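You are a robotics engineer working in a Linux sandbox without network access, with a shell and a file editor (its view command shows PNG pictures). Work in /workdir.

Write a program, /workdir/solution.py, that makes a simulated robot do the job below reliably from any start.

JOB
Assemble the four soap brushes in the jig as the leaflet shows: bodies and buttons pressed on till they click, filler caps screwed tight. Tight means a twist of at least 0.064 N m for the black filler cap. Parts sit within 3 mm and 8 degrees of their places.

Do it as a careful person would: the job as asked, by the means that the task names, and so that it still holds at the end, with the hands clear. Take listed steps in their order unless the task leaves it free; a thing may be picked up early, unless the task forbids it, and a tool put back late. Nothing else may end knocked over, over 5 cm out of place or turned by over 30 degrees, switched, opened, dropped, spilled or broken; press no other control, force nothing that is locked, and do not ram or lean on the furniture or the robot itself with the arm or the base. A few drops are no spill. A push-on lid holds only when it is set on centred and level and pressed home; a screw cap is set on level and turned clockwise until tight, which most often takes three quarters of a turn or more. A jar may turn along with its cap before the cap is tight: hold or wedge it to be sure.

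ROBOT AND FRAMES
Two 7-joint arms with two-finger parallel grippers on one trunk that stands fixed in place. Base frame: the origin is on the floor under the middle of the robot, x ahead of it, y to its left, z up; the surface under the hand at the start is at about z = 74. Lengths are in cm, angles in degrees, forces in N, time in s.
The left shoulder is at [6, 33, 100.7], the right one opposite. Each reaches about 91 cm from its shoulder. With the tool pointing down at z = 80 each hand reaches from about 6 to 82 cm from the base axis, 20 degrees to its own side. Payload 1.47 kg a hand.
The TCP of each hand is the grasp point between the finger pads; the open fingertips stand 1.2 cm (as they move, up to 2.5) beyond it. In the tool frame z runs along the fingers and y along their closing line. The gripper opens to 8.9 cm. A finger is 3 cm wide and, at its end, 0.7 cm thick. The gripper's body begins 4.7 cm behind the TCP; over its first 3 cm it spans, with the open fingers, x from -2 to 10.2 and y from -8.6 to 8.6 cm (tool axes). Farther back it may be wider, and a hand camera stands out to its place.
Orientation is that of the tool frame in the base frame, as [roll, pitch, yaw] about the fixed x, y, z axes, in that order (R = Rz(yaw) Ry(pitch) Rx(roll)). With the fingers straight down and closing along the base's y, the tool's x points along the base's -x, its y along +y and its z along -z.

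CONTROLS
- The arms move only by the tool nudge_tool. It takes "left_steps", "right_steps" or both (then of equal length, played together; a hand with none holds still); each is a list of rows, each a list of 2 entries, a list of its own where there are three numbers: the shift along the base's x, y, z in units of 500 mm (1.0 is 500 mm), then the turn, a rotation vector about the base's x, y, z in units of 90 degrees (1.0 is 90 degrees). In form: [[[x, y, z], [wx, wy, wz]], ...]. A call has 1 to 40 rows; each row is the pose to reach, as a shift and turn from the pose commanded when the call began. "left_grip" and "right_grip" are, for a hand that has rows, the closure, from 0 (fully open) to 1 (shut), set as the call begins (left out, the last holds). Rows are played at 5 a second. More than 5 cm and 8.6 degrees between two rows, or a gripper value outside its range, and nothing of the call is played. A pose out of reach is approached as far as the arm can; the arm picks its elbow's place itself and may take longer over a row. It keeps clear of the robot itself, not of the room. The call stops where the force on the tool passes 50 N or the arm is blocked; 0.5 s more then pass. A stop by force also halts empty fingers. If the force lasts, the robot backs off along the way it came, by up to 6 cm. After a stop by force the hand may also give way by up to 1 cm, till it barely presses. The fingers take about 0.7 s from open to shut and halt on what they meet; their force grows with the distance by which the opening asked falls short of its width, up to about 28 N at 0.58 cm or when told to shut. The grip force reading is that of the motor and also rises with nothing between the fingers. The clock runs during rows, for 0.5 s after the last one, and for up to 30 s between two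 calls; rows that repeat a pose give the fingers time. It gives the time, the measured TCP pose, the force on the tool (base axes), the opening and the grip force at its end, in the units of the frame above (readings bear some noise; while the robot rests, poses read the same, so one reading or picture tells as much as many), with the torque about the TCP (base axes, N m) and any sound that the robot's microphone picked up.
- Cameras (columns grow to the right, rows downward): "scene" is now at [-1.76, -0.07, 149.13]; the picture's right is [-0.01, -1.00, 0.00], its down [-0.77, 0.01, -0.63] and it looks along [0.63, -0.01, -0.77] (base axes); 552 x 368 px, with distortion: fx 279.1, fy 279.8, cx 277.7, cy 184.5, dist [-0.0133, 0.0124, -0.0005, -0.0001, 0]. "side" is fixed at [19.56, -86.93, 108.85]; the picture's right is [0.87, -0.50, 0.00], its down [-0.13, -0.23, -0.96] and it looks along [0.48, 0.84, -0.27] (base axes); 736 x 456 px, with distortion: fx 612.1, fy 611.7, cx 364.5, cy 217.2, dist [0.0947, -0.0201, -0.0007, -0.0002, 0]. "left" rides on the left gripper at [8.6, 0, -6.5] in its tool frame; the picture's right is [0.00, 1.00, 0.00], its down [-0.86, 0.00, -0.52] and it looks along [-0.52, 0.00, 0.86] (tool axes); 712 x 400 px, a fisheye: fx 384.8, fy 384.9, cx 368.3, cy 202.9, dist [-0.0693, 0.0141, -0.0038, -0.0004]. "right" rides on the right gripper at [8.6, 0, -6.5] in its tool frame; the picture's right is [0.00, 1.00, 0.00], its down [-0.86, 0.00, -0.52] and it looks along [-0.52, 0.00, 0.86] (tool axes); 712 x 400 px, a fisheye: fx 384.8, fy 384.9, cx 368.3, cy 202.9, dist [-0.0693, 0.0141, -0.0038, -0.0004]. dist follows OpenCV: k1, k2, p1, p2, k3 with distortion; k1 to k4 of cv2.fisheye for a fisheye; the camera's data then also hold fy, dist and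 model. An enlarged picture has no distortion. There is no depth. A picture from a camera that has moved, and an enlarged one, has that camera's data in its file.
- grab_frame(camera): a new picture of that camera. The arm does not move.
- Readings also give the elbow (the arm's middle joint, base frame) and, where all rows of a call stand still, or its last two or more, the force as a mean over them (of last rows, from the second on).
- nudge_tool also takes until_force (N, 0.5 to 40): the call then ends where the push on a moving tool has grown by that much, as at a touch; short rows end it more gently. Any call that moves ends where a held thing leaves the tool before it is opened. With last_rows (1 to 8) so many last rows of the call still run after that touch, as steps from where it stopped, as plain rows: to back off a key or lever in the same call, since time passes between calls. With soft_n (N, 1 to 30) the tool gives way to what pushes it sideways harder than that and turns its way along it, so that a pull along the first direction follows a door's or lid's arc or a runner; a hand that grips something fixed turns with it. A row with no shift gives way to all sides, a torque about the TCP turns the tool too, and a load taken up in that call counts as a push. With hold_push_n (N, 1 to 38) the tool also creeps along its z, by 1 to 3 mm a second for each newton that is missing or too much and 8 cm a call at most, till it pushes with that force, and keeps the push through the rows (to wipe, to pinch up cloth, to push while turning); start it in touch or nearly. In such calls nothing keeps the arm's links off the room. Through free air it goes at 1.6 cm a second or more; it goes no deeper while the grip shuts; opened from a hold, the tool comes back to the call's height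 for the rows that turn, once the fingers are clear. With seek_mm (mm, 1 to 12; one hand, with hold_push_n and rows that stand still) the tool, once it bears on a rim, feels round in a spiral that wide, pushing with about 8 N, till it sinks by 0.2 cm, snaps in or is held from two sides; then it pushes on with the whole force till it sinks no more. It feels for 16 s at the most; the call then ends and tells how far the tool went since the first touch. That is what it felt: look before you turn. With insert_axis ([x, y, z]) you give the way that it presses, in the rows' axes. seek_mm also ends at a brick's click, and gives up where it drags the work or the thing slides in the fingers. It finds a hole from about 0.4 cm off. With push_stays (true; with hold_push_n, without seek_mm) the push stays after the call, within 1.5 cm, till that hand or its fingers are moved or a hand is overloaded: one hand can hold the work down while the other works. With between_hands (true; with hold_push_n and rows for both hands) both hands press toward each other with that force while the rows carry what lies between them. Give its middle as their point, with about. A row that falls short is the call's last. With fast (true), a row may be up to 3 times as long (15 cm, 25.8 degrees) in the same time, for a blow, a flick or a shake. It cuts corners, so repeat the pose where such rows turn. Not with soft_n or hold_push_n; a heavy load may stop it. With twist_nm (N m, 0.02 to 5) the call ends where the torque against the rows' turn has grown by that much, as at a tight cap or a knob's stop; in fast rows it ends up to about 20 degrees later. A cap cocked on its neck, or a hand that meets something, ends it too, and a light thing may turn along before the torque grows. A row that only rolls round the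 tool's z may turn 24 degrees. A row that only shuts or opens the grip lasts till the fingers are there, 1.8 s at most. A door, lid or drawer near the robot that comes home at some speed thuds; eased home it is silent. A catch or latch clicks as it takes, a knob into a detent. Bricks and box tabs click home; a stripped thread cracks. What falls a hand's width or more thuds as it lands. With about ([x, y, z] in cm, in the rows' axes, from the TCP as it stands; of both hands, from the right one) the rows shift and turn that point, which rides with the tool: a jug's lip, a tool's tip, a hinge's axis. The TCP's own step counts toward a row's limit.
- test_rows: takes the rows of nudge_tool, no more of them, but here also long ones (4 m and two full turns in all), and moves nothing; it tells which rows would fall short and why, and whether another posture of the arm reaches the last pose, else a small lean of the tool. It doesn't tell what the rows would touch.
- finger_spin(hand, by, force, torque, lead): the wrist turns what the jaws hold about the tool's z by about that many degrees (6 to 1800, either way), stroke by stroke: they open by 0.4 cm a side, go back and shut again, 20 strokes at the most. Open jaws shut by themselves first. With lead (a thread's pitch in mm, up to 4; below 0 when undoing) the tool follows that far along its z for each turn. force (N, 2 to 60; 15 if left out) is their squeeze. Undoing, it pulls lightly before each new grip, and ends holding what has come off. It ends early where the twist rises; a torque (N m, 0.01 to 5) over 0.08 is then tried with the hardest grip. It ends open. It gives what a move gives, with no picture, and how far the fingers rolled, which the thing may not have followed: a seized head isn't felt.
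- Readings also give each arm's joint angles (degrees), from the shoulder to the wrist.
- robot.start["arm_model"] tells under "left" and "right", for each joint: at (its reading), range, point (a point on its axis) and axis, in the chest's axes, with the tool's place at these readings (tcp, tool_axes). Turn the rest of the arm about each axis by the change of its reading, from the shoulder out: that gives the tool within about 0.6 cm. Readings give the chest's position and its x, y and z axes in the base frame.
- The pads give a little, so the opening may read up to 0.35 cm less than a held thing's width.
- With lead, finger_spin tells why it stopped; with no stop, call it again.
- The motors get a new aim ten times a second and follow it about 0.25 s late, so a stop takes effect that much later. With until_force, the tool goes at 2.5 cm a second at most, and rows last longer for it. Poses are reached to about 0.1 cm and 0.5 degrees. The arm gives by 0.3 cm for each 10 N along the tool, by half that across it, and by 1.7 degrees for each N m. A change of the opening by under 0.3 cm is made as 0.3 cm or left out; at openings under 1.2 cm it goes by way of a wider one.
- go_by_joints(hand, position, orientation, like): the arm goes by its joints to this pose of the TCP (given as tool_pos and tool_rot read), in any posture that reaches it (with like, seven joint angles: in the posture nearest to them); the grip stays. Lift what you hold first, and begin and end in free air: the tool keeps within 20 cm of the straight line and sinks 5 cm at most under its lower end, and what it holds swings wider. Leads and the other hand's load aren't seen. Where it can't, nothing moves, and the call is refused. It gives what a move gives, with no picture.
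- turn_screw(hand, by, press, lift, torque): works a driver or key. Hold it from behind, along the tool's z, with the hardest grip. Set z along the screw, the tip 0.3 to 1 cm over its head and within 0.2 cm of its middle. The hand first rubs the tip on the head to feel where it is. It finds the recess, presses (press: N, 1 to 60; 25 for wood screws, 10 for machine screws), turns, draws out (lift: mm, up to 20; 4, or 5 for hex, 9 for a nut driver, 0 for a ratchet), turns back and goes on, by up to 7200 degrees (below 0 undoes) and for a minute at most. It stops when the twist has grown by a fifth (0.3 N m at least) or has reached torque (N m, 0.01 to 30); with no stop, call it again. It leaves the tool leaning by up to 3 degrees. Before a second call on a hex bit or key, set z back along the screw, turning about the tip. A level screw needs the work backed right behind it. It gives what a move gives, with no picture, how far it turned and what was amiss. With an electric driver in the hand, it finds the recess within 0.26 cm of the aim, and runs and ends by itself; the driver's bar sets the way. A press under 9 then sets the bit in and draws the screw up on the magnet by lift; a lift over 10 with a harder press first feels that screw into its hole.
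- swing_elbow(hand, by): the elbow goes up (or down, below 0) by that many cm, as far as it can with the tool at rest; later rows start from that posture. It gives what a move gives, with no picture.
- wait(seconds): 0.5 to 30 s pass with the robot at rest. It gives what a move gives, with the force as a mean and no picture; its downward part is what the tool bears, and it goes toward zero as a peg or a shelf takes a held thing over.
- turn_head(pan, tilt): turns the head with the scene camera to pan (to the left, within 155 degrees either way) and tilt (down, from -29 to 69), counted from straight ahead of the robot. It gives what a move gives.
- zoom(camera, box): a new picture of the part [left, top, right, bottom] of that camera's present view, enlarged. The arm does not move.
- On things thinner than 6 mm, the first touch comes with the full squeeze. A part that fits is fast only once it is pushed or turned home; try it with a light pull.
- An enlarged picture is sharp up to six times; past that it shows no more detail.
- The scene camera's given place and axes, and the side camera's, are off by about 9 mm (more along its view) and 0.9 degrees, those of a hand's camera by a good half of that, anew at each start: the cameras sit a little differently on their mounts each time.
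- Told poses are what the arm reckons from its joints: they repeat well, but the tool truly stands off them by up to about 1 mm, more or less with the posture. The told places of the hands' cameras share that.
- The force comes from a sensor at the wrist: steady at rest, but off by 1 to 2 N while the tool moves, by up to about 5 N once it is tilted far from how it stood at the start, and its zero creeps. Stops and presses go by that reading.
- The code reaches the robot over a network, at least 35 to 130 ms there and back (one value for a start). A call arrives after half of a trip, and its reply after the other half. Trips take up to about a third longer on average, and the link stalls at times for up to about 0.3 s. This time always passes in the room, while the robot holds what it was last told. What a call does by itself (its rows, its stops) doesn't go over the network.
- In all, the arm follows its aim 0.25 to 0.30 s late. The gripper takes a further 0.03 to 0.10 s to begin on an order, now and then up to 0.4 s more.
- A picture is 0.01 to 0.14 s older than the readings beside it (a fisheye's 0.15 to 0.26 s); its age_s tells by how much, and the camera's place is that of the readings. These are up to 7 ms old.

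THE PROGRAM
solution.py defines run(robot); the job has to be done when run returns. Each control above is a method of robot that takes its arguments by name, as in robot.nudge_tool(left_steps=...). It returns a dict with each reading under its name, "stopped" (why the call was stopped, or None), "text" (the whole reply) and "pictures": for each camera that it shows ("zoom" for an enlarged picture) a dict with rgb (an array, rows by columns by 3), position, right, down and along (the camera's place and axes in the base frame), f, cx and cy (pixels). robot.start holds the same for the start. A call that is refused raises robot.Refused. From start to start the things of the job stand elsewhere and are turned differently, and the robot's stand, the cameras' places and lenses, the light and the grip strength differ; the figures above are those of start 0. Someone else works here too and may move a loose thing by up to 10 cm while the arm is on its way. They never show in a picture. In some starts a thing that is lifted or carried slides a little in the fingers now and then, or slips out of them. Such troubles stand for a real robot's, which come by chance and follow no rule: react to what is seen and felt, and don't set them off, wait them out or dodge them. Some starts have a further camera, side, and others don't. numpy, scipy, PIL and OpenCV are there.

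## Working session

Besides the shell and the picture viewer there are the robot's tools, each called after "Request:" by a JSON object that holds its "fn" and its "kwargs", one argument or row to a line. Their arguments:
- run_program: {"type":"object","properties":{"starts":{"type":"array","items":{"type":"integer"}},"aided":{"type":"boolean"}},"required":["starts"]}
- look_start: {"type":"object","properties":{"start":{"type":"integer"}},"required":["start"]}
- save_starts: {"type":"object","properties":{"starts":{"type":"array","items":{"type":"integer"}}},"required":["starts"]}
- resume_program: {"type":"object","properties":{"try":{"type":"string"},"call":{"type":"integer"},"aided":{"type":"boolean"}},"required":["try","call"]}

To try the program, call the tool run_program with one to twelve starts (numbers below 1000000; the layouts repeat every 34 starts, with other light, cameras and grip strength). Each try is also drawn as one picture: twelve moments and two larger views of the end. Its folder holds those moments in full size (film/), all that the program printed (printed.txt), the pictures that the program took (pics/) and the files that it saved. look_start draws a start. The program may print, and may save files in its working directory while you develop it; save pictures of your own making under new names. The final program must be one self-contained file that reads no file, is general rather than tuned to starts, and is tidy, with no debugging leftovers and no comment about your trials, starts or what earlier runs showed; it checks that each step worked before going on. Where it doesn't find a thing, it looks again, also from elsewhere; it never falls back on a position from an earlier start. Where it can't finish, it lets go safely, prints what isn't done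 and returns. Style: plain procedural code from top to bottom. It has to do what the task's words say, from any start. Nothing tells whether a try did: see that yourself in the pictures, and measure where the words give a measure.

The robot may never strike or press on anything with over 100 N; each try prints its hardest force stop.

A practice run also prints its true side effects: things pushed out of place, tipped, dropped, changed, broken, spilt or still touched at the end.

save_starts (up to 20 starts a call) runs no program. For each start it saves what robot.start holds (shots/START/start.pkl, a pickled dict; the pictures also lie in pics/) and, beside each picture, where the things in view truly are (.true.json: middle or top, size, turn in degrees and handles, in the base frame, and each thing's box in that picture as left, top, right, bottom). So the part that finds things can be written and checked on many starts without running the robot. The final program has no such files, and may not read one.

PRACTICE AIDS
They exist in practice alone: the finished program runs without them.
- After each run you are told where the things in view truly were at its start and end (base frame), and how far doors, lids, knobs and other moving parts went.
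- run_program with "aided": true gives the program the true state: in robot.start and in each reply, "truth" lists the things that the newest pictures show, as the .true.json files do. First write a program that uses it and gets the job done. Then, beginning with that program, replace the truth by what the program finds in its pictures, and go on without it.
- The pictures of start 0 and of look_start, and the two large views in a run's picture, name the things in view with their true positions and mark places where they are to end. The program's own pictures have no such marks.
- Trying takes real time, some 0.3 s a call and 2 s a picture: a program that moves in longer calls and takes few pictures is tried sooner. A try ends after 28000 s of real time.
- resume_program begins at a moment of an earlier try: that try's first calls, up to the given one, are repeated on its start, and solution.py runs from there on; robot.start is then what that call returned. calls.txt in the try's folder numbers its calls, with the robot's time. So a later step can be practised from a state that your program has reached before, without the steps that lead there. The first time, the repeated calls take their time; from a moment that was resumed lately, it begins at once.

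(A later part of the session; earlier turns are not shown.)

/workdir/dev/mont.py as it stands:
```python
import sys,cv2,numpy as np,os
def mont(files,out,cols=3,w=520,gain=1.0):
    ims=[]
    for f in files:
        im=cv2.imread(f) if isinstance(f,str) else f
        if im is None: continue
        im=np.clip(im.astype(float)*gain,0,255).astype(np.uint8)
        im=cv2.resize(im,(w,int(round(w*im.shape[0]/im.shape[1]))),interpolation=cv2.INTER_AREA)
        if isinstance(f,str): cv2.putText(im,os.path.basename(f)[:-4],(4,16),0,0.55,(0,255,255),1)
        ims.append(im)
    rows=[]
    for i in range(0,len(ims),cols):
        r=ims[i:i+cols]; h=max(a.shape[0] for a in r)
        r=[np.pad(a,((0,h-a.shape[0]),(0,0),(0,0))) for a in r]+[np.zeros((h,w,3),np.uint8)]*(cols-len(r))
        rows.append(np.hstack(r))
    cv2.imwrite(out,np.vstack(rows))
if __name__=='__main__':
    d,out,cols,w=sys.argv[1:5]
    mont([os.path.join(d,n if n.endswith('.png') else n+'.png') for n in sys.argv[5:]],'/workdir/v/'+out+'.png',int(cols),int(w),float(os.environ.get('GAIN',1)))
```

Request:
{"fn": "run_program", "kwargs": {
  "starts": [1,2,3,4,8,18],
  "aided": true
}}

```text
start 1: the program ran to its end; ended at 48 s after 32 calls; force stops 0; side effects: none; picture: runs/009_start1/film.png
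truly, at the start (base frame, cm): green bristle pad middle [73.5, -36.6, 76.2], turned -90.0 degrees; pump plunger middle [69.6, -27.2, 76.1], turned 127.0 degrees; blue bristle pad middle [79.6, -24.5, 75.8], turned -1.0 degrees; pump plunger middle [57.5, -21.8, 76.1], turned -153.0 degrees; pink bristle pad middle [77.2, -46.8, 76.2], turned -65.0 degrees; pump plunger middle [64.0, -21.7, 76.1], turned -130.0 degrees; yellow bristle pad middle [79.2, -30.9, 76.0], turned 128.0 degrees; pump plunger middle [69.2, -49.0, 75.2], turned 93.0 degrees; green brush body middle [66.3, 25.7, 76.3], turned -90.0 degrees; orange button middle [57.1, -31.3, 75.5], turned 83.0 degrees; black filler cap middle [43.3, -28.8, 74.7], turned -74.0 degrees; blue brush body middle [66.3, 13.7, 76.3], turned -90.0 degrees; orange button middle [62.8, -30.8, 75.5], turned -90.0 degrees; black filler cap middle [51.3, -22.5, 74.7], turned 105.0 degrees; pink brush body middle [66.3, 31.7, 76.3], turned -90.0 degrees; orange button middle [51.5, -31.2, 74.6], turned 108.0 degrees
truly, at the end (base frame, cm): green bristle pad middle [73.5, -36.6, 76.2], turned -90.0 degrees; pump plunger middle [69.6, -27.2, 76.1], turned 127.0 degrees; blue bristle pad middle [79.6, -24.5, 75.8], turned -1.0 degrees; pump plunger middle [57.5, -21.8, 76.1], turned -153.0 degrees; pink bristle pad middle [77.2, -46.8, 76.2], turned -65.0 degrees; pump plunger middle [64.0, -21.7, 76.1], turned -130.0 degrees; yellow bristle pad middle [79.2, -30.9, 76.0], turned 128.0 degrees; pump plunger middle [69.2, -49.0, 75.2], turned 93.0 degrees; green brush body middle [66.3, 25.7, 76.3], turned -90.0 degrees; orange button middle [57.1, -31.3, 75.5], turned 83.0 degrees; black filler cap middle [43.3, -28.8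, 74.7], turned -74.0 degrees; blue brush body middle [66.3, 13.7, 76.3], turned -90.0 degrees; orange button middle [62.8, -30.8, 75.5], turned -90.0 degrees; black filler cap middle [51.3, -22.5, 74.7], turned 105.0 degrees; pink brush body middle [66.3, 31.7, 76.3], turned -90.0 degrees; orange button middle [51.5, -31.2, 74.6], turned 108.0 degrees
8.7, -38.1, -3.5, 157.3, -13.9, 37.1, 25.0] stop=None []
t=26.3 right p=[61.9, -4.98, 97.39] r=[179.8, -25.0, 0.0] F=[-0.1, -0.7, 0.0] T=[0.04, 0.0, 0.02] w=8.88 ff=0.0 j=[21.9, 15.6, 8.6, 104.0, -22.7, 40.8, 44.5] stop=None []
   err [ 0.03  0.02 -0.11] [-0.18  0.   -0.08]
t=27.5 right p=[61.91, -4.99, 97.4] r=[179.7, -25.1, 0.0] F=[-0.4, -0.4, 0.0] T=[0.05, -0.05, 0.02] w=8.88 ff=0.0 j=[21.9, 15.6, 8.6, 103.9, -22.8, 40.9, 44.6] stop=None []
t=29.6 right p=[41.81, 0.0, 97.58] r=[179.9, -25.0, 0.0] F=[0.0, 0.0, -0.3] T=[0.0, -0.01, -0.01] w=8.88 ff=0.1 j=[31.5, -7.7, 17.0, 129.9, -24.2, 43.3, 64.3] stop=None []
   err [-0.06  0.    0.08] [-0.09  0.   -0.04]
t=30.8 right p=[41.86, 0.0, 97.56] r=[179.8, -24.9, 0.0] F=[0.1, -0.3, 0.1] T=[0.05, 0.02, 0.01] w=8.88 ff=0.1 j=[31.5, -7.7, 16.9, 129.8, -24.1, 43.3, 64.2] stop=None []
t=34.2 right p=[36.01, -46.05, 101.99] r=[-179.4, -10.2, -0.1] F=[0.0, 0.2, -0.2] T=[-0.02, -0.02, 0.0] w=8.88 ff=0.2 j=[17.9, -47.0, -33.8, 142.6, -23.4, 69.8, -2.4] stop=None []
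   err [ 0.01 -0.05 -0.01] [ 0.59 -0.2   0.01]
t=36.8 left p=[59.85, 27.95, 97.44] r=[179.5, -24.8, 0.2] F=[-0.6, 0.2, 0.4] T=[-0.03, -0.04, -0.02] w=8.88 ff=0.1 j=[-5.3, -1.6, 11.0, 126.9, -3.3, 30.0, 8.3] stop=None []
   err [-0.02 -0.05 -0.06] [-0.45  0.2  -0.01]
t=37.9 left p=[59.84, 27.99, 97.45] r=[179.4, -24.9, 0.2] F=[-0.1, 0.1, 0.5] T=[-0.01, 0.02, -0.01] w=8.88 ff=0.1 j=[-5.3, -1.7, 11.0, 127.0, -3.2, 29.8, 8.3] stop=None []
t=40.1 left p=[41.89, 22.02, 97.56] r=[180.0, -25.0, 0.0] F=[-0.5, 0.2, 0.7] T=[-0.03, -0.02, -0.01] w=8.88 ff=0.0 j=[4.0, -37.0, 16.3, 155.9, 3.0, 36.2, 17.2] stop=None []
   err [0.02 0.02 0.06] [-0.  0. -0.]
t=41.2 left p=[41.94, 22.05, 97.56] r=[-180.0, -24.9, 0.1] F=[-0.5, 0.3, 0.6] T=[-0.05, -0.03, -0.02] w=8.88 ff=0.0 j=[3.9, -36.9, 16.3, 155.8, 2.9, 36.3, 17.2] stop=None []
t=43.6 left p=[63.9, 8.02, 97.47] r=[-180.0, -24.8, 0.1] F=[-0.9, 0.2, 0.5] T=[-0.04, -0.09, -0.02] w=8.88 ff=0.0 j=[-0.5, 18.2, 29.7, 102.6, -30.0, 42.3, 45.3] stop=None []
   err [ 0.03  0.02 -0.03] [-0.   0.2  0.1]
t=44.7 left p=[63.85, 8.02, 97.49] r=[-180.0, -24.9, 0.0] F=[-0.7, 0.1, 0.4] T=[-0.02, -0.08, -0.01] w=8.88 ff=0.1 j=[-0.5, 18.1, 29.7, 102.8, -29.9, 42.1, 45.3] stop=None []
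t=48.1 left p=[35.95, 45.94, 101.97] r=[-179.7, -10.4, 0.0] F=[-0.5, -0.4, 0.4] T=[0.07, -0.07, 0.02] w=8.88 ff=0.0 j=[-21.0, -38.3, -4.1, 144.1, 1.6, 64.6, -24.9] stop=None []
   err [-0.05 -0.06 -0.03] [ 0.3  -0.4   0.05]
t1 1798763242.9106095 52.181967973709106

start 2: the program ran to its end; ended at 48 s after 32 calls; force stops 0; side effects: none; picture: runs/009_start2/film.png
truly, at the start (base frame, cm): green bristle pad middle [75.7, -34.4, 76.2], turned 162.0 degrees; pump plunger middle [63.6, -33.8, 76.1], turned -139.0 degrees; blue bristle pad middle [82.2, 6.4, 75.3], turned -45.0 degrees; pump plunger middle [70.3, -17.7, 76.1], turned -66.0 degrees; pink bristle pad middle [79.9, -25.9, 75.8], turned -27.0 degrees; pump plunger middle [59.1, -17.2, 76.1], turned 147.0 degrees; yellow bristle pad middle [79.5, -43.3, 75.8], turned -179.0 degrees; pump plunger middle [58.3, -41.8, 76.1], turned 155.0 degrees; green brush body middle [66.3, 30.7, 76.3], turned -90.0 degrees; orange button middle [38.2, -26.9, 74.6], turned -180.0 degrees; black filler cap middle [44.5, -19.3, 74.7], turned 90.0 degrees; blue brush body middle [66.3, 18.7, 76.3], turned -90.0 degrees; orange button middle [52.6, -17.3, 74.6], turned -105.0 degrees; black filler cap middle [62.5, -21.8, 75.6], turned -60.0 degrees; pink brush body middle [59.0, 40.2, 76.3], turned 98.0 degrees; orange button middle [62.4, -27.2, 75.5], turned 91.0 degrees
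truly, at the end (base frame, cm): green bristle pad middle [75.7, -34.4, 76.2], turned 162.0 degrees; pump plunger middle [63.6, -33.8, 76.1], turned -139.0 degrees; blue bristle pad middle [82.2, 6.4, 75.3], turned -45.0 degrees; pump plunger middle [70.3, -17.7, 76.1], turned -66.0 degrees; pink bristle pad middle [79.9, -25.9, 75.8], turned -27.0 degrees; pump plunger middle [59.1, -17.2, 76.1], turned 147.0 degrees; yellow bristle pad middle [79.5, -43.3, 75.8], turned -179.0 degrees; pump plunger middle [58.3, -41.8, 76.1], turned 155.0 degrees; green brush body middle [66.3, 30.7, 76.3], turned -90.0 degrees; orange button middle [38.2, -26.9, 74.6], turned -180.0 degrees; black filler cap middle [44.5, -19.3, 74.7], turned 90.0 degrees; blue brush body middle [66.3, 18.7, 76.3], turned -90.0 degrees; orange button middle [52.6, -17.3, 74.6], turned -105.0 degrees; black filler cap middle [62.5, -21.8, 75.6], turned -60.0 degrees; pink brush body middle [59.0, 40.2, 76.3], turned 98.0 degrees; orange button middle [62.4, -27.2, 75.5], turned 91.0 degrees
[26.6, -38.6, -11.5, 157.0, -22.3, 38.6, 30.9] stop=None []
t=25.4 right p=[61.86, -4.94, 97.48] r=[-179.9, -24.9, 0.0] F=[0.3, 0.5, -0.4] T=[-0.05, 0.01, -0.04] w=8.88 ff=0.1 j=[31.9, 15.3, -2.5, 104.3, -17.8, 39.8, 41.3] stop=None []
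   err [-0.01  0.06 -0.02] [0.09 0.1  0.04]
t=26.5 right p=[61.85, -5.0, 97.49] r=[-179.9, -25.0, -0.1] F=[0.2, 0.2, -0.3] T=[-0.01, 0.02, -0.02] w=8.88 ff=0.0 j=[31.9, 15.2, -2.5, 104.5, -17.8, 39.7, 41.3] stop=None []
t=28.8 right p=[41.85, -0.05, 97.54] r=[179.6, -25.0, 0.6] F=[0.8, 0.3, -0.7] T=[-0.02, 0.07, -0.03] w=8.88 ff=0.1 j=[42.3, -7.4, 6.4, 129.7, -26.3, 43.8, 65.2] stop=None []
   err [-0.02 -0.05  0.04] [-0.36 -0.    0.43]
t=29.9 right p=[41.9, -0.05, 97.54] r=[179.6, -24.9, 0.6] F=[0.9, 0.3, -0.8] T=[-0.03, 0.08, -0.03] w=8.88 ff=0.1 j=[42.3, -7.3, 6.4, 129.7, -26.2, 43.8, 65.1] stop=None []
t=33.4 right p=[35.98, -45.99, 101.94] r=[-179.9, -9.9, 0.0] F=[0.5, 0.5, -0.1] T=[-0.05, 0.08, -0.02] w=8.88 ff=0.0 j=[26.3, -51.1, -38.5, 141.9, -29.7, 73.4, 3.6] stop=None []
   err [-0.02  0.01 -0.06] [0.1  0.1  0.02]
t=36.0 left p=[59.88, 27.96, 97.43] r=[-179.9, -25.0, 0.1] F=[-0.7, -0.3, 0.2] T=[0.04, -0.08, 0.04] w=8.88 ff=0.0 j=[-3.9, -1.6, 9.7, 126.9, -4.8, 29.9, 9.7] stop=None []
   err [ 0.01 -0.04 -0.07] [0.09 0.   0.14]
t=37.2 left p=[59.9, 27.95, 97.46] r=[-179.9, -25.1, 0.1] F=[-0.4, -0.3, 0.3] T=[0.04, -0.04, 0.04] w=8.88 ff=0.1 j=[-3.9, -1.6, 9.7, 126.9, -4.9, 29.9, 9.8] stop=None []
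t=39.5 left p=[41.83, 21.98, 97.55] r=[-179.9, -25.1, 0.1] F=[-0.6, 0.0, 0.8] T=[0.0, -0.03, 0.01] w=8.88 ff=0.1 j=[5.0, -37.0, 15.5, 156.0, 1.5, 36.1, 18.6] stop=None []
   err [-0.04 -0.02  0.05] [ 0.09 -0.1   0.14]
t=40.6 left p=[41.87, 22.03, 97.54] r=[-179.9, -25.1, 0.1] F=[-0.6, -0.4, 0.3] T=[0.06, -0.07, 0.03] w=8.88 ff=0.1 j=[5.0, -36.9, 15.3, 156.0, 1.5, 36.1, 18.5] stop=None []
t=43.0 left p=[63.86, 7.97, 97.49] r=[-179.9, -25.0, 0.2] F=[-0.4, -0.5, 0.3] T=[0.08, -0.06, 0.04] w=8.88 ff=0.0 j=[0.7, 18.0, 28.4, 102.7, -29.6, 42.1, 45.3] stop=None []
   err [-0.01 -0.03 -0.01] [0.09 0.   0.24]
t=44.2 left p=[63.82, 7.98, 97.51] r=[-179.9, -25.0, 0.1] F=[-0.4, -0.3, 0.1] T=[0.04, -0.07, 0.02] w=8.88 ff=0.0 j=[0.7, 17.8, 28.3, 102.9, -29.6, 42.0, 45.3] stop=None []
t=47.6 left p=[35.96, 46.03, 101.94] r=[179.9, -10.2, -0.3] F=[0.0, -0.6, 0.0] T=[0.1, 0.0, 0.03] w=8.88 ff=0.1 j=[-18.2, -38.1, -6.6, 143.8, 0.2, 64.8, -24.1] stop=None []
   err [-0.04  0.03 -0.06] [-0.1  -0.2  -0.32]
t1 1798763257.675154 52.663665771484375

start 3: the program ran to its end; ended at 45 s after 32 calls; force stops 0; side effects: none; picture: runs/009_start3/film.png
truly, at the start (base frame, cm): green bristle pad middle [76.8, -28.8, 75.8], turned -102.0 degrees; pump plunger middle [58.0, 0.0, 75.2], turned 21.0 degrees; blue bristle pad middle [87.9, -4.9, 75.3], turned -46.0 degrees; pump plunger middle [73.6, -13.2, 76.1], turned 119.0 degrees; pink bristle pad middle [77.5, -15.6, 76.2], turned 3.0 degrees; pump plunger middle [50.7, 1.0, 75.2], turned -15.0 degrees; yellow bristle pad middle [84.9, -21.5, 75.8], turned -94.0 degrees; pump plunger middle [67.4, -25.3, 76.1], turned -90.0 degrees; green brush body middle [71.3, 45.7, 76.3], turned -90.0 degrees; orange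 button middle [67.8, -5.0, 75.5], turned -90.0 degrees; black filler cap middle [58.9, -3.8, 75.2], turned -1.0 degrees; blue brush body middle [71.3, 33.7, 76.3], turned -90.0 degrees; orange button middle [68.9, -12.0, 75.5], turned 26.0 degrees; black filler cap middle [54.2, -7.4, 74.7], turned 35.0 degrees; pink brush body middle [71.3, 51.7, 76.3], turned -90.0 degrees; orange button middle [58.3, -12.8, 74.6], turned 90.0 degrees
truly, at the end (base frame, cm): green bristle pad middle [76.8, -28.8, 75.8], turned -102.0 degrees; pump plunger middle [58.0, 0.0, 75.2], turned 21.0 degrees; blue bristle pad middle [87.9, -4.9, 75.3], turned -46.0 degrees; pump plunger middle [73.6, -13.2, 76.1], turned 119.0 degrees; pink bristle pad middle [77.5, -15.6, 76.2], turned 3.0 degrees; pump plunger middle [50.7, 1.0, 75.2], turned -15.0 degrees; yellow bristle pad middle [84.9, -21.5, 75.8], turned -94.0 degrees; pump plunger middle [67.4, -25.3, 76.1], turned -90.0 degrees; green brush body middle [71.3, 45.7, 76.3], turned -90.0 degrees; orange button middle [67.8, -5.0, 75.5], turned -90.0 degrees; black filler cap middle [58.9, -3.8, 75.2], turned -1.0 degrees; blue brush body middle [71.3, 33.7, 76.3], turned -90.0 degrees; orange button middle [68.9, -12.0, 75.5], turned 26.0 degrees; black filler cap middle [54.2, -7.4, 74.7], turned 35.0 degrees; pink brush body middle [71.3, 51.7, 76.3], turned -90.0 degrees; orange button middle [58.3, -12.8, 74.6], turned 90.0 degrees
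0 j=[4.9, -38.6, 10.2, 157.7, 0.8, 36.1, 13.3] stop=None []
t=24.0 right p=[61.85, -4.98, 97.54] r=[179.8, -24.6, -0.2] F=[0.0, 0.0, 0.1] T=[-0.01, 0.01, 0.01] w=8.88 ff=0.1 j=[3.9, 17.5, 28.9, 102.9, -30.6, 43.8, 49.5] stop=None []
   err [-0.02  0.02  0.04] [-0.18  0.4  -0.28]
t=25.0 right p=[61.84, -5.0, 97.56] r=[179.9, -24.7, -0.2] F=[0.1, 0.1, -0.1] T=[-0.02, 0.01, 0.0] w=8.88 ff=0.1 j=[3.9, 17.4, 28.9, 103.0, -30.6, 43.7, 49.5] stop=None []
t=27.2 right p=[41.84, 0.02, 97.46] r=[-180.0, -25.3, 0.1] F=[0.1, 0.0, 0.3] T=[0.0, 0.04, 0.01] w=8.88 ff=0.1 j=[11.5, -9.4, 36.1, 130.6, -19.8, 41.4, 61.1] stop=None []
   err [-0.03  0.02 -0.04] [ 0.  -0.3  0.1]
t=28.3 right p=[41.88, 0.02, 97.47] r=[-179.9, -25.2, 0.1] F=[0.0, -0.1, 0.2] T=[0.02, 0.02, 0.02] w=8.88 ff=0.0 j=[11.5, -9.4, 36.1, 130.5, -19.7, 41.4, 61.0] stop=None []
t=31.6 right p=[36.02, -46.08, 102.02] r=[180.0, -10.1, 0.1] F=[0.3, 0.1, 0.6] T=[-0.03, 0.07, 0.0] w=8.88 ff=0.1 j=[1.1, -41.0, -21.6, 143.3, -12.1, 66.2, -12.9] stop=None []
   err [ 0.02 -0.08  0.02] [ 0.  -0.1  0.1]
t=34.1 left p=[59.87, 28.0, 97.47] r=[-179.9, -25.2, 0.4] F=[-0.4, 0.3, -0.2] T=[-0.04, -0.07, -0.03] w=8.88 ff=0.2 j=[-2.7, -1.8, 8.5, 127.1, -5.0, 29.7, 10.1] stop=None []
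   err [-0.    0.   -0.03] [ 0.09 -0.2   0.44]
t=35.2 left p=[59.86, 28.05, 97.49] r=[-179.9, -25.2, 0.4] F=[-0.3, 0.2, -0.1] T=[-0.03, -0.06, -0.02] w=8.88 ff=0.1 j=[-2.7, -1.8, 8.5, 127.2, -5.0, 29.7, 10.1] stop=None []
t=37.5 left p=[41.8, 22.02, 97.47] r=[-180.0, -25.1, -0.1] F=[-0.4, 0.3, -0.1] T=[-0.03, -0.07, -0.03] w=8.88 ff=0.1 j=[5.9, -37.0, 14.5, 156.3, 0.9, 35.9, 18.7] stop=None []
   err [-0.07  0.02 -0.03] [-0.  -0.1 -0.1]
t=38.5 left p=[41.84, 22.06, 97.51] r=[-180.0, -25.1, -0.1] F=[-0.3, 0.2, -0.2] T=[-0.03, -0.06, -0.03] w=8.88 ff=0.1 j=[5.9, -36.8, 14.4, 156.1, 0.9, 36.0, 18.6] stop=None []
t=40.9 left p=[63.9, 7.88, 97.51] r=[-180.0, -25.1, -0.1] F=[-0.4, 0.2, -0.3] T=[-0.03, -0.08, -0.03] w=8.88 ff=0.2 j=[1.9, 17.8, 27.0, 102.8, -28.9, 41.7, 44.6] stop=None []
   err [ 0.03 -0.12  0.01] [-0.  -0.1 -0.1]
t=42.1 left p=[63.87, 7.93, 97.5] r=[-180.0, -25.1, -0.1] F=[-0.3, 0.4, 0.0] T=[-0.05, -0.05, -0.03] w=8.88 ff=0.1 j=[1.9, 17.7, 27.0, 102.9, -28.8, 41.6, 44.6] stop=None []
t=45.4 left p=[36.0, 46.05, 102.0] r=[179.7, -9.9, 0.1] F=[0.0, 0.0, -0.2] T=[0.0, -0.02, 0.01] w=8.88 ff=0.1 j=[-17.3, -37.9, -7.3, 143.5, -0.4, 65.2, -23.3] stop=None []
   err [0.   0.05 0.  ] [-0.3   0.1   0.05]
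t1 1798763236.7887769 46.33682703971863

start 4: the program ran to its end; ended at 46 s after 32 calls; force stops 0; side effects: none; picture: runs/009_start4/film.png
truly, at the start (base frame, cm): green bristle pad middle [68.5, -16.6, 76.2], turned -90.0 degrees; pump plunger middle [62.5, -5.0, 76.1], turned -90.0 degrees; blue bristle pad middle [77.3, 8.9, 75.3], turned 149.0 degrees; pump plunger middle [59.5, -4.2, 76.1], turned 133.0 degrees; pink bristle pad middle [67.8, -24.4, 76.2], turned 152.0 degrees; pump plunger middle [47.6, -0.8, 75.2], turned -71.0 degrees; yellow bristle pad middle [68.5, -10.8, 76.2], turned -90.0 degrees; pump plunger middle [63.9, -30.9, 75.2], turned 180.0 degrees; green brush body middle [61.3, 45.7, 76.3], turned -90.0 degrees; orange button middle [58.2, -11.5, 75.5], turned 139.0 degrees; black filler cap middle [53.0, -5.0, 75.6], turned -90.0 degrees; blue brush body middle [61.3, 33.7, 76.3], turned -90.0 degrees; orange button middle [48.9, -16.4, 75.1], turned 54.0 degrees; black filler cap middle [42.9, -11.9, 74.7], turned 179.0 degrees; pink brush body middle [61.3, 51.7, 76.3], turned -90.0 degrees; orange button middle [49.0, -7.8, 75.2], turned -76.0 degrees
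truly, at the end (base frame, cm): green bristle pad middle [68.5, -16.6, 76.2], turned -90.0 degrees; pump plunger middle [62.5, -5.0, 76.1], turned -90.0 degrees; blue bristle pad middle [77.3, 8.9, 75.3], turned 149.0 degrees; pump plunger middle [59.5, -4.2, 76.1], turned 133.0 degrees; pink bristle pad middle [67.8, -24.4, 76.2], turned 152.0 degrees; pump plunger middle [47.6, -0.8, 75.2], turned -71.0 degrees; yellow bristle pad middle [68.5, -10.8, 76.2], turned -90.0 degrees; pump plunger middle [63.9, -30.9, 75.2], turned 180.0 degrees; green brush body middle [61.3, 45.7, 76.3], turned -90.0 degrees; orange button middle [58.2, -11.5, 75.5], turned 139.0 degrees; black filler cap middle [53.0, -5.0, 75.6], turned -90.0 degrees; blue brush body middle [61.3, 33.7, 76.3], turned -90.0 degrees; orange button middle [48.9, -16.4, 75.1], turned 54.0 degrees; black filler cap middle [42.9, -11.9, 74.7], turned 179.0 degrees; pink brush body middle [61.3, 51.7, 76.3], turned -90.0 degrees; orange button middle [49.0, -7.8, 75.2], turned -76.0 degrees
=[26.3, -38.5, -11.2, 157.1, -22.4, 38.5, 30.8] stop=None []
t=24.1 right p=[61.85, -4.93, 97.55] r=[-179.7, -24.8, -0.1] F=[-0.8, -0.1, -0.5] T=[0.01, -0.17, 0.03] w=8.87 ff=0.2 j=[31.6, 15.2, -2.3, 104.2, -17.5, 39.9, 41.0] stop=None []
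   err [-0.02  0.07  0.05] [0.27 0.2  0.03]
t=25.2 right p=[61.84, -4.98, 97.59] r=[-179.6, -24.9, -0.1] F=[-0.8, -0.1, -0.2] T=[0.0, -0.15, 0.03] w=8.87 ff=0.1 j=[31.6, 15.1, -2.3, 104.3, -17.5, 39.8, 41.0] stop=None []
t=27.2 right p=[41.88, -0.02, 97.46] r=[179.9, -25.0, 0.1] F=[-0.6, -0.1, 0.0] T=[0.01, -0.1, 0.03] w=8.87 ff=0.1 j=[42.2, -7.3, 6.5, 129.8, -26.2, 43.6, 65.7] stop=None []
   err [ 0.01 -0.02 -0.04] [-0.09 -0.    0.06]
t=28.3 right p=[41.93, -0.02, 97.46] r=[179.9, -24.9, 0.1] F=[-0.7, -0.2, 0.1] T=[0.02, -0.11, 0.04] w=8.87 ff=0.1 j=[42.2, -7.3, 6.5, 129.7, -26.1, 43.6, 65.6] stop=None []
t=31.6 right p=[35.96, -45.96, 101.97] r=[179.7, -10.1, 0.1] F=[-0.1, 0.1, 0.2] T=[-0.03, -0.03, 0.01] w=8.87 ff=0.0 j=[27.2, -52.0, -38.7, 142.1, -30.8, 73.7, 4.6] stop=None []
   err [-0.04  0.04 -0.03] [-0.3  -0.1   0.05]
t=34.8 left p=[59.8, 28.11, 97.54] r=[180.0, -25.1, 0.1] F=[0.2, 0.6, -0.6] T=[-0.09, -0.02, -0.04] w=8.87 ff=0.0 j=[-3.3, -1.9, 9.0, 127.2, -4.5, 29.8, 9.3] stop=None []
   err [-0.07  0.11  0.04] [ 0.  -0.1  0.1]
t=35.9 left p=[59.8, 28.11, 97.55] r=[-179.9, -25.1, 0.1] F=[0.3, 0.4, -0.8] T=[-0.06, -0.02, -0.03] w=8.87 ff=0.0 j=[-3.3, -1.9, 9.0, 127.2, -4.5, 29.8, 9.3] stop=None []
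t=38.0 left p=[41.84, 21.99, 97.47] r=[-180.0, -24.9, 0.0] F=[0.2, 0.4, -0.3] T=[-0.05, 0.02, -0.02] w=8.87 ff=0.1 j=[5.5, -36.8, 15.0, 156.0, 1.4, 36.2, 18.5] stop=None []
   err [-0.03 -0.01 -0.03] [0.  0.1 0. ]
t=39.0 left p=[41.85, 22.01, 97.48] r=[-180.0, -24.8, 0.0] F=[0.3, 0.4, -0.4] T=[-0.06, 0.02, -0.03] w=8.87 ff=0.1 j=[5.5, -36.7, 14.9, 156.0, 1.4, 36.2, 18.4] stop=None []
t=41.3 left p=[63.92, 7.99, 97.49] r=[-180.0, -24.8, 0.0] F=[0.3, 0.6, -0.5] T=[-0.09, 0.0, -0.04] w=8.87 ff=0.1 j=[1.5, 18.0, 27.4, 102.6, -28.8, 42.1, 44.5] stop=None []
   err [ 0.05 -0.01 -0.01] [0.  0.2 0. ]
t=42.3 left p=[63.88, 8.0, 97.5] r=[-180.0, -24.8, 0.0] F=[0.4, 0.6, -0.6] T=[-0.1, 0.02, -0.03] w=8.87 ff=0.1 j=[1.4, 17.8, 27.4, 102.7, -28.8, 41.9, 44.5] stop=None []
t=46.5 left p=[36.02, 45.91, 101.99] r=[179.9, -10.2, 0.2] F=[0.1, 0.4, -0.3] T=[-0.06, 0.01, -0.02] w=8.87 ff=0.1 j=[-17.4, -38.2, -7.0, 143.9, -0.2, 64.8, -23.1] stop=None []
   err [ 0.02 -0.09 -0.01] [-0.1  -0.2   0.18]
t1 1798763236.266935 45.827577114105225

start 8: the program ran to its end; ended at 47 s after 32 calls; force stops 0; side effects: none; picture: runs/009_start8/film.png
truly, at the start (base frame, cm): green bristle pad middle [63.5, -26.6, 76.2], turned -90.0 degrees; pump plunger middle [58.2, -11.4, 76.1], turned 143.0 degrees; blue bristle pad middle [72.3, -7.3, 75.3], turned -179.0 degrees; pump plunger middle [41.2, -29.3, 75.2], turned -114.0 degrees; pink bristle pad middle [69.7, -33.5, 75.9], turned 129.0 degrees; pump plunger middle [55.9, -18.2, 76.1], turned -14.0 degrees; yellow bristle pad middle [63.5, -20.8, 76.2], turned -90.0 degrees; pump plunger middle [41.3, -36.3, 75.2], turned 146.0 degrees; green brush body middle [54.9, 34.9, 76.3], turned -87.0 degrees; orange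 button middle [44.8, -17.0, 75.5], turned -152.0 degrees; black filler cap middle [28.1, -13.6, 74.7], turned -12.0 degrees; blue brush body middle [56.3, 23.7, 76.3], turned -90.0 degrees; orange button middle [37.5, -15.7, 74.6], turned 42.0 degrees; black filler cap middle [41.1, -12.6, 74.7], turned -126.0 degrees; pink brush body middle [56.3, 41.7, 76.3], turned -90.0 degrees; orange button middle [36.8, -22.2, 74.6], turned -170.0 degrees
truly, at the end (base frame, cm): green bristle pad middle [63.5, -26.6, 76.2], turned -90.0 degrees; pump plunger middle [58.2, -11.4, 76.1], turned 143.0 degrees; blue bristle pad middle [72.3, -7.3, 75.3], turned -179.0 degrees; pump plunger middle [41.2, -29.3, 75.2], turned -114.0 degrees; pink bristle pad middle [69.7, -33.5, 75.9], turned 129.0 degrees; pump plunger middle [55.9, -18.2, 76.1], turned -14.0 degrees; yellow bristle pad middle [63.5, -20.8, 76.2], turned -90.0 degrees; pump plunger middle [41.3, -36.3, 75.2], turned 146.0 degrees; green brush body middle [54.9, 34.9, 76.3], turned -87.0 degrees; orange button middle [44.8, -17.0, 75.5], turned -152.0 degrees; black filler cap middle [28.1, -13.6, 74.7], turned -12.0 degrees; blue brush body middle [56.3, 23.7, 76.3], turned -90.0 degrees; orange button middle [37.5, -15.7, 74.6], turned 42.0 degrees; black filler cap middle [41.1, -12.6, 74.7], turned -126.0 degrees; pink brush body middle [56.3, 41.7, 76.3], turned -90.0 degrees; orange button middle [36.8, -22.2, 74.6], turned -170.0 degrees
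24.6, -38.3, -9.4, 156.9, -20.5, 38.5, 29.4] stop=None []
t=25.2 right p=[61.88, -4.91, 97.5] r=[179.8, -24.9, 0.1] F=[0.3, 0.1, 0.2] T=[-0.02, 0.04, 0.0] w=8.88 ff=0.0 j=[29.4, 15.4, 0.4, 104.0, -19.1, 40.3, 42.0] stop=None []
   err [ 0.01  0.09 -0.  ] [-0.18  0.1   0.02]
t=26.3 right p=[61.85, -4.96, 97.5] r=[179.8, -25.0, 0.1] F=[0.3, 0.0, 0.0] T=[-0.02, 0.02, 0.0] w=8.88 ff=0.0 j=[29.3, 15.3, 0.3, 104.2, -19.2, 40.2, 42.1] stop=None []
t=28.5 right p=[41.82, -0.03, 97.44] r=[179.8, -25.0, 0.1] F=[0.3, 0.3, 0.0] T=[-0.05, 0.02, -0.01] w=8.88 ff=0.1 j=[39.5, -7.4, 9.1, 130.0, -25.9, 43.4, 65.4] stop=None []
   err [-0.05 -0.03 -0.06] [-0.18 -0.    0.02]
t=29.6 right p=[41.9, -0.03, 97.45] r=[179.8, -25.0, 0.1] F=[0.3, 0.3, 0.0] T=[-0.05, 0.01, -0.02] w=8.88 ff=0.0 j=[39.5, -7.4, 9.1, 129.9, -25.8, 43.4, 65.3] stop=None []
t=33.2 right p=[35.96, -46.04, 102.01] r=[-179.7, -9.9, -0.2] F=[0.3, 0.1, 0.0] T=[-0.01, 0.03, -0.01] w=8.88 ff=0.1 j=[24.8, -50.4, -37.7, 142.0, -28.5, 72.8, 2.6] stop=None []
   err [-0.04 -0.04  0.01] [ 0.3   0.1  -0.15]
t=35.8 left p=[59.84, 27.94, 97.52] r=[-179.9, -24.9, 0.2] F=[0.5, 0.4, 0.1] T=[-0.06, 0.07, -0.03] w=8.88 ff=0.1 j=[-19.8, -1.9, 25.7, 126.8, -3.7, 30.2, 9.0] stop=None []
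   err [-0.03 -0.06  0.02] [0.09 0.1  0.24]
t=37.0 left p=[59.81, 27.99, 97.53] r=[-179.9, -24.9, 0.2] F=[0.5, 0.3, 0.6] T=[-0.04, 0.1, -0.02] w=8.88 ff=0.0 j=[-19.9, -1.9, 25.6, 126.9, -3.6, 30.1, 8.9] stop=None []
t=39.2 left p=[41.87, 22.07, 97.44] r=[-179.8, -25.1, -0.2] F=[0.7, 0.3, 0.5] T=[-0.05, 0.13, -0.04] w=8.88 ff=0.0 j=[-6.3, -39.4, 26.7, 155.8, 14.7, 36.9, 8.3] stop=None []
   err [-0.    0.07 -0.06] [ 0.18 -0.1  -0.12]
t=40.4 left p=[41.92, 22.07, 97.45] r=[-179.9, -25.0, -0.2] F=[0.6, 0.3, 0.4] T=[-0.05, 0.12, -0.03] w=8.88 ff=0.0 j=[-6.4, -39.3, 26.6, 155.7, 14.7, 37.0, 8.3] stop=None []
t=42.8 left p=[63.95, 7.88, 97.51] r=[-179.9, -25.0, -0.2] F=[0.3, 0.3, 0.5] T=[-0.04, 0.07, -0.03] w=8.88 ff=0.0 j=[-14.3, 22.4, 46.5, 101.6, -39.4, 45.7, 50.6] stop=None []
   err [ 0.08 -0.12  0.01] [ 0.09 -0.   -0.16]
t=43.9 left p=[63.91, 7.92, 97.5] r=[-179.9, -25.0, -0.2] F=[0.5, 0.4, 0.5] T=[-0.06, 0.1, -0.03] w=8.88 ff=0.0 j=[-14.3, 22.2, 46.5, 101.8, -39.3, 45.5, 50.6] stop=None []
t=47.3 left p=[35.91, 46.04, 102.0] r=[179.9, -10.0, 0.1] F=[0.3, 0.0, 0.3] T=[-0.01, 0.04, 0.0] w=8.88 ff=0.1 j=[-34.9, -38.0, 6.7, 143.5, 10.0, 65.9, -32.7] stop=None []
   err [-0.09  0.04  0.  ] [-0.1  -0.    0.08]
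t1 1798763237.828255 49.170448780059814

start 18: the program ran to its end; ended at 45 s after 32 calls; force stops 0; side effects: none; picture: runs/009_start18/film.png
truly, at the start (base frame, cm): green bristle pad middle [72.1, -17.5, 76.2], turned 12.0 degrees; pump plunger middle [64.1, -14.3, 76.1], turned 89.0 degrees; blue bristle pad middle [68.5, -5.0, 76.2], turned -90.0 degrees; pump plunger middle [48.6, -19.8, 74.6], turned -91.0 degrees; pink bristle pad middle [70.7, -26.0, 76.2], turned -112.0 degrees; pump plunger middle [61.1, -18.1, 76.1], turned -102.0 degrees; yellow bristle pad middle [68.5, -10.8, 76.2], turned -90.0 degrees; pump plunger middle [52.2, -32.2, 75.2], turned 109.0 degrees; green brush body middle [61.3, 45.7, 76.3], turned -90.0 degrees; orange button middle [49.1, -4.3, 75.2], turned -2.0 degrees; black filler cap middle [41.7, -3.8, 74.7], turned 10.0 degrees; blue brush body middle [61.3, 33.7, 76.3], turned -90.0 degrees; orange button middle [58.7, -6.9, 75.5], turned -14.0 degrees; black filler cap middle [53.0, -10.8, 75.6], turned -90.0 degrees; pink brush body middle [62.0, 52.2, 76.3], turned -102.0 degrees; orange button middle [49.0, -11.5, 75.2], turned 107.0 degrees
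truly, at the end (base frame, cm): green bristle pad middle [72.1, -17.5, 76.2], turned 12.0 degrees; pump plunger middle [64.1, -14.3, 76.1], turned 89.0 degrees; blue bristle pad middle [68.5, -5.0, 76.2], turned -90.0 degrees; pump plunger middle [48.6, -19.8, 74.6], turned -91.0 degrees; pink bristle pad middle [70.7, -26.0, 76.2], turned -112.0 degrees; pump plunger middle [61.1, -18.1, 76.1], turned -102.0 degrees; yellow bristle pad middle [68.5, -10.8, 76.2], turned -90.0 degrees; pump plunger middle [52.2, -32.2, 75.2], turned 109.0 degrees; green brush body middle [61.3, 45.7, 76.3], turned -90.0 degrees; orange button middle [49.1, -4.3, 75.2], turned -2.0 degrees; black filler cap middle [41.7, -3.8, 74.7], turned 10.0 degrees; blue brush body middle [61.3, 33.7, 76.3], turned -90.0 degrees; orange button middle [58.7, -6.9, 75.5], turned -14.0 degrees; black filler cap middle [53.0, -10.8, 75.6], turned -90.0 degrees; pink brush body middle [62.0, 52.2, 76.3], turned -102.0 degrees; orange button middle [49.0, -11.5, 75.2], turned 107.0 degrees
3] w=8.88 ff=0.1 j=[37.3, -40.3, -21.4, 156.1, -32.2, 41.8, 37.9] stop=None []
t=23.8 right p=[61.92, -4.94, 97.44] r=[179.9, -25.0, -0.2] F=[0.3, -0.1, 0.1] T=[-0.01, 0.09, 0.02] w=8.88 ff=0.1 j=[44.8, 16.0, -16.7, 104.4, -12.2, 39.0, 37.9] stop=None []
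   err [ 0.05  0.06 -0.06] [-0.09  0.   -0.24]
t=24.9 right p=[61.89, -4.98, 97.48] r=[-180.0, -25.1, -0.2] F=[0.2, 0.0, 0.0] T=[-0.03, 0.06, 0.01] w=8.88 ff=0.1 j=[44.9, 15.8, -16.8, 104.6, -12.3, 38.9, 37.9] stop=None []
t=26.9 right p=[41.84, 0.0, 97.57] r=[-180.0, -25.2, -0.2] F=[0.0, -0.2, 0.1] T=[0.01, 0.05, 0.03] w=8.88 ff=0.1 j=[56.8, -7.5, -7.5, 129.7, -29.0, 44.4, 67.9] stop=None []
   err [-0.03  0.    0.07] [-0.  -0.2 -0.2]
t=28.0 right p=[41.87, -0.04, 97.51] r=[-180.0, -25.1, -0.2] F=[-0.1, -0.3, 0.0] T=[0.02, 0.03, 0.04] w=8.88 ff=0.1 j=[56.7, -7.4, -7.5, 129.7, -28.9, 44.4, 67.8] stop=None []
t=31.4 right p=[35.96, -46.01, 102.06] r=[-179.9, -10.0, 0.4] F=[-0.1, 0.0, 0.3] T=[-0.01, 0.02, 0.01] w=8.88 ff=0.0 j=[37.2, -58.8, -43.6, 140.8, -37.9, 79.7, 11.1] stop=None []
   err [-0.04 -0.01  0.06] [0.1  0.   0.42]
t=33.9 left p=[59.82, 28.0, 97.46] r=[179.7, -25.0, 0.1] F=[0.1, 0.0, 0.0] T=[0.0, 0.02, 0.01] w=8.88 ff=0.2 j=[-2.3, -1.8, 8.1, 127.1, -3.9, 29.8, 8.8] stop=None []
   err [-0.05  0.   -0.04] [-0.27 -0.   -0.03]
t=35.0 left p=[59.82, 28.01, 97.46] r=[179.7, -25.0, 0.1] F=[0.0, 0.0, 0.0] T=[0.0, 0.01, 0.01] w=8.88 ff=0.1 j=[-2.3, -1.8, 8.1, 127.1, -3.9, 29.8, 8.8] stop=None []
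t=37.1 left p=[41.84, 21.97, 97.49] r=[-179.7, -24.9, 0.0] F=[0.2, 0.0, -0.1] T=[0.01, 0.03, 0.0] w=8.88 ff=0.1 j=[5.7, -36.6, 14.8, 155.9, 0.8, 36.3, 19.0] stop=None []
   err [-0.03 -0.03 -0.01] [0.27 0.1  0.13]
t=38.3 left p=[41.89, 21.99, 97.5] r=[-179.8, -24.8, 0.0] F=[0.1, -0.1, 0.0] T=[0.02, 0.01, 0.0] w=8.88 ff=0.0 j=[5.7, -36.5, 14.7, 155.8, 0.8, 36.3, 18.9] stop=None []
t=40.7 left p=[63.88, 8.1, 97.55] r=[179.7, -25.1, 0.2] F=[0.0, 0.0, 0.1] T=[0.0, 0.0, 0.0] w=8.88 ff=0.1 j=[1.5, 17.5, 27.2, 103.2, -28.6, 41.3, 44.6] stop=None []
   err [0.01 0.1  0.05] [-0.27 -0.1   0.07]
t=41.7 left p=[63.88, 8.09, 97.54] r=[179.7, -25.1, 0.2] F=[0.0, -0.1, 0.0] T=[0.02, -0.01, 0.0] w=8.88 ff=0.0 j=[1.5, 17.5, 27.2, 103.2, -28.7, 41.3, 44.6] stop=None []
t=45.0 left p=[35.96, 45.93, 102.06] r=[-179.9, -10.3, -0.1] F=[0.2, -0.2, -0.1] T=[0.03, 0.03, 0.0] w=8.88 ff=0.1 j=[-17.1, -38.5, -7.2, 144.0, -0.6, 64.8, -23.0] stop=None []
   err [-0.04 -0.07  0.06] [ 0.1  -0.3  -0.08]
t1 1798763260.8617556 53.32789397239685
```

```bash
cd /workdir; grep -H "^t[01] " runs/*/printed.txt
```

```text
runs/009_start1/printed.txt:t0 1798763190.7286417
runs/009_start1/printed.txt:t1 1798763242.9106095 52.181967973709106
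runs/009_start18/printed.txt:t0 1798763207.5338616
runs/009_start18/printed.txt:t1 1798763260.8617556 53.32789397239685
runs/009_start2/printed.txt:t0 1798763205.0114884
runs/009_start2/printed.txt:t1 1798763257.675154 52.663665771484375
runs/009_start3/printed.txt:t0 1798763190.45195
runs/009_start3/printed.txt:t1 1798763236.7887769 46.33682703971863
runs/009_start4/printed.txt:t0 1798763190.4393582
runs/009_start4/printed.txt:t1 1798763236.266935 45.827577114105225
runs/009_start8/printed.txt:t0 1798763188.6578064
runs/009_start8/printed.txt:t1 1798763237.828255 49.170448780059814
```

```bash
cd /workdir; python3 - <<'EOF'
import sys; sys.path.insert(0,'dev')
from mont import mont
mont([f'runs/009_start{s}/{n}.png' for s in (3,8,18) for n in ('scene','sz1','sv_right0')]+[f'runs/009_start{s}/{n}.png' for s in (3,8,18) for n in ('sv_right1','sv_right2','sv_left0')],'v/a.png',3,640,1.15)
EOF
```

```text
(no output)
```

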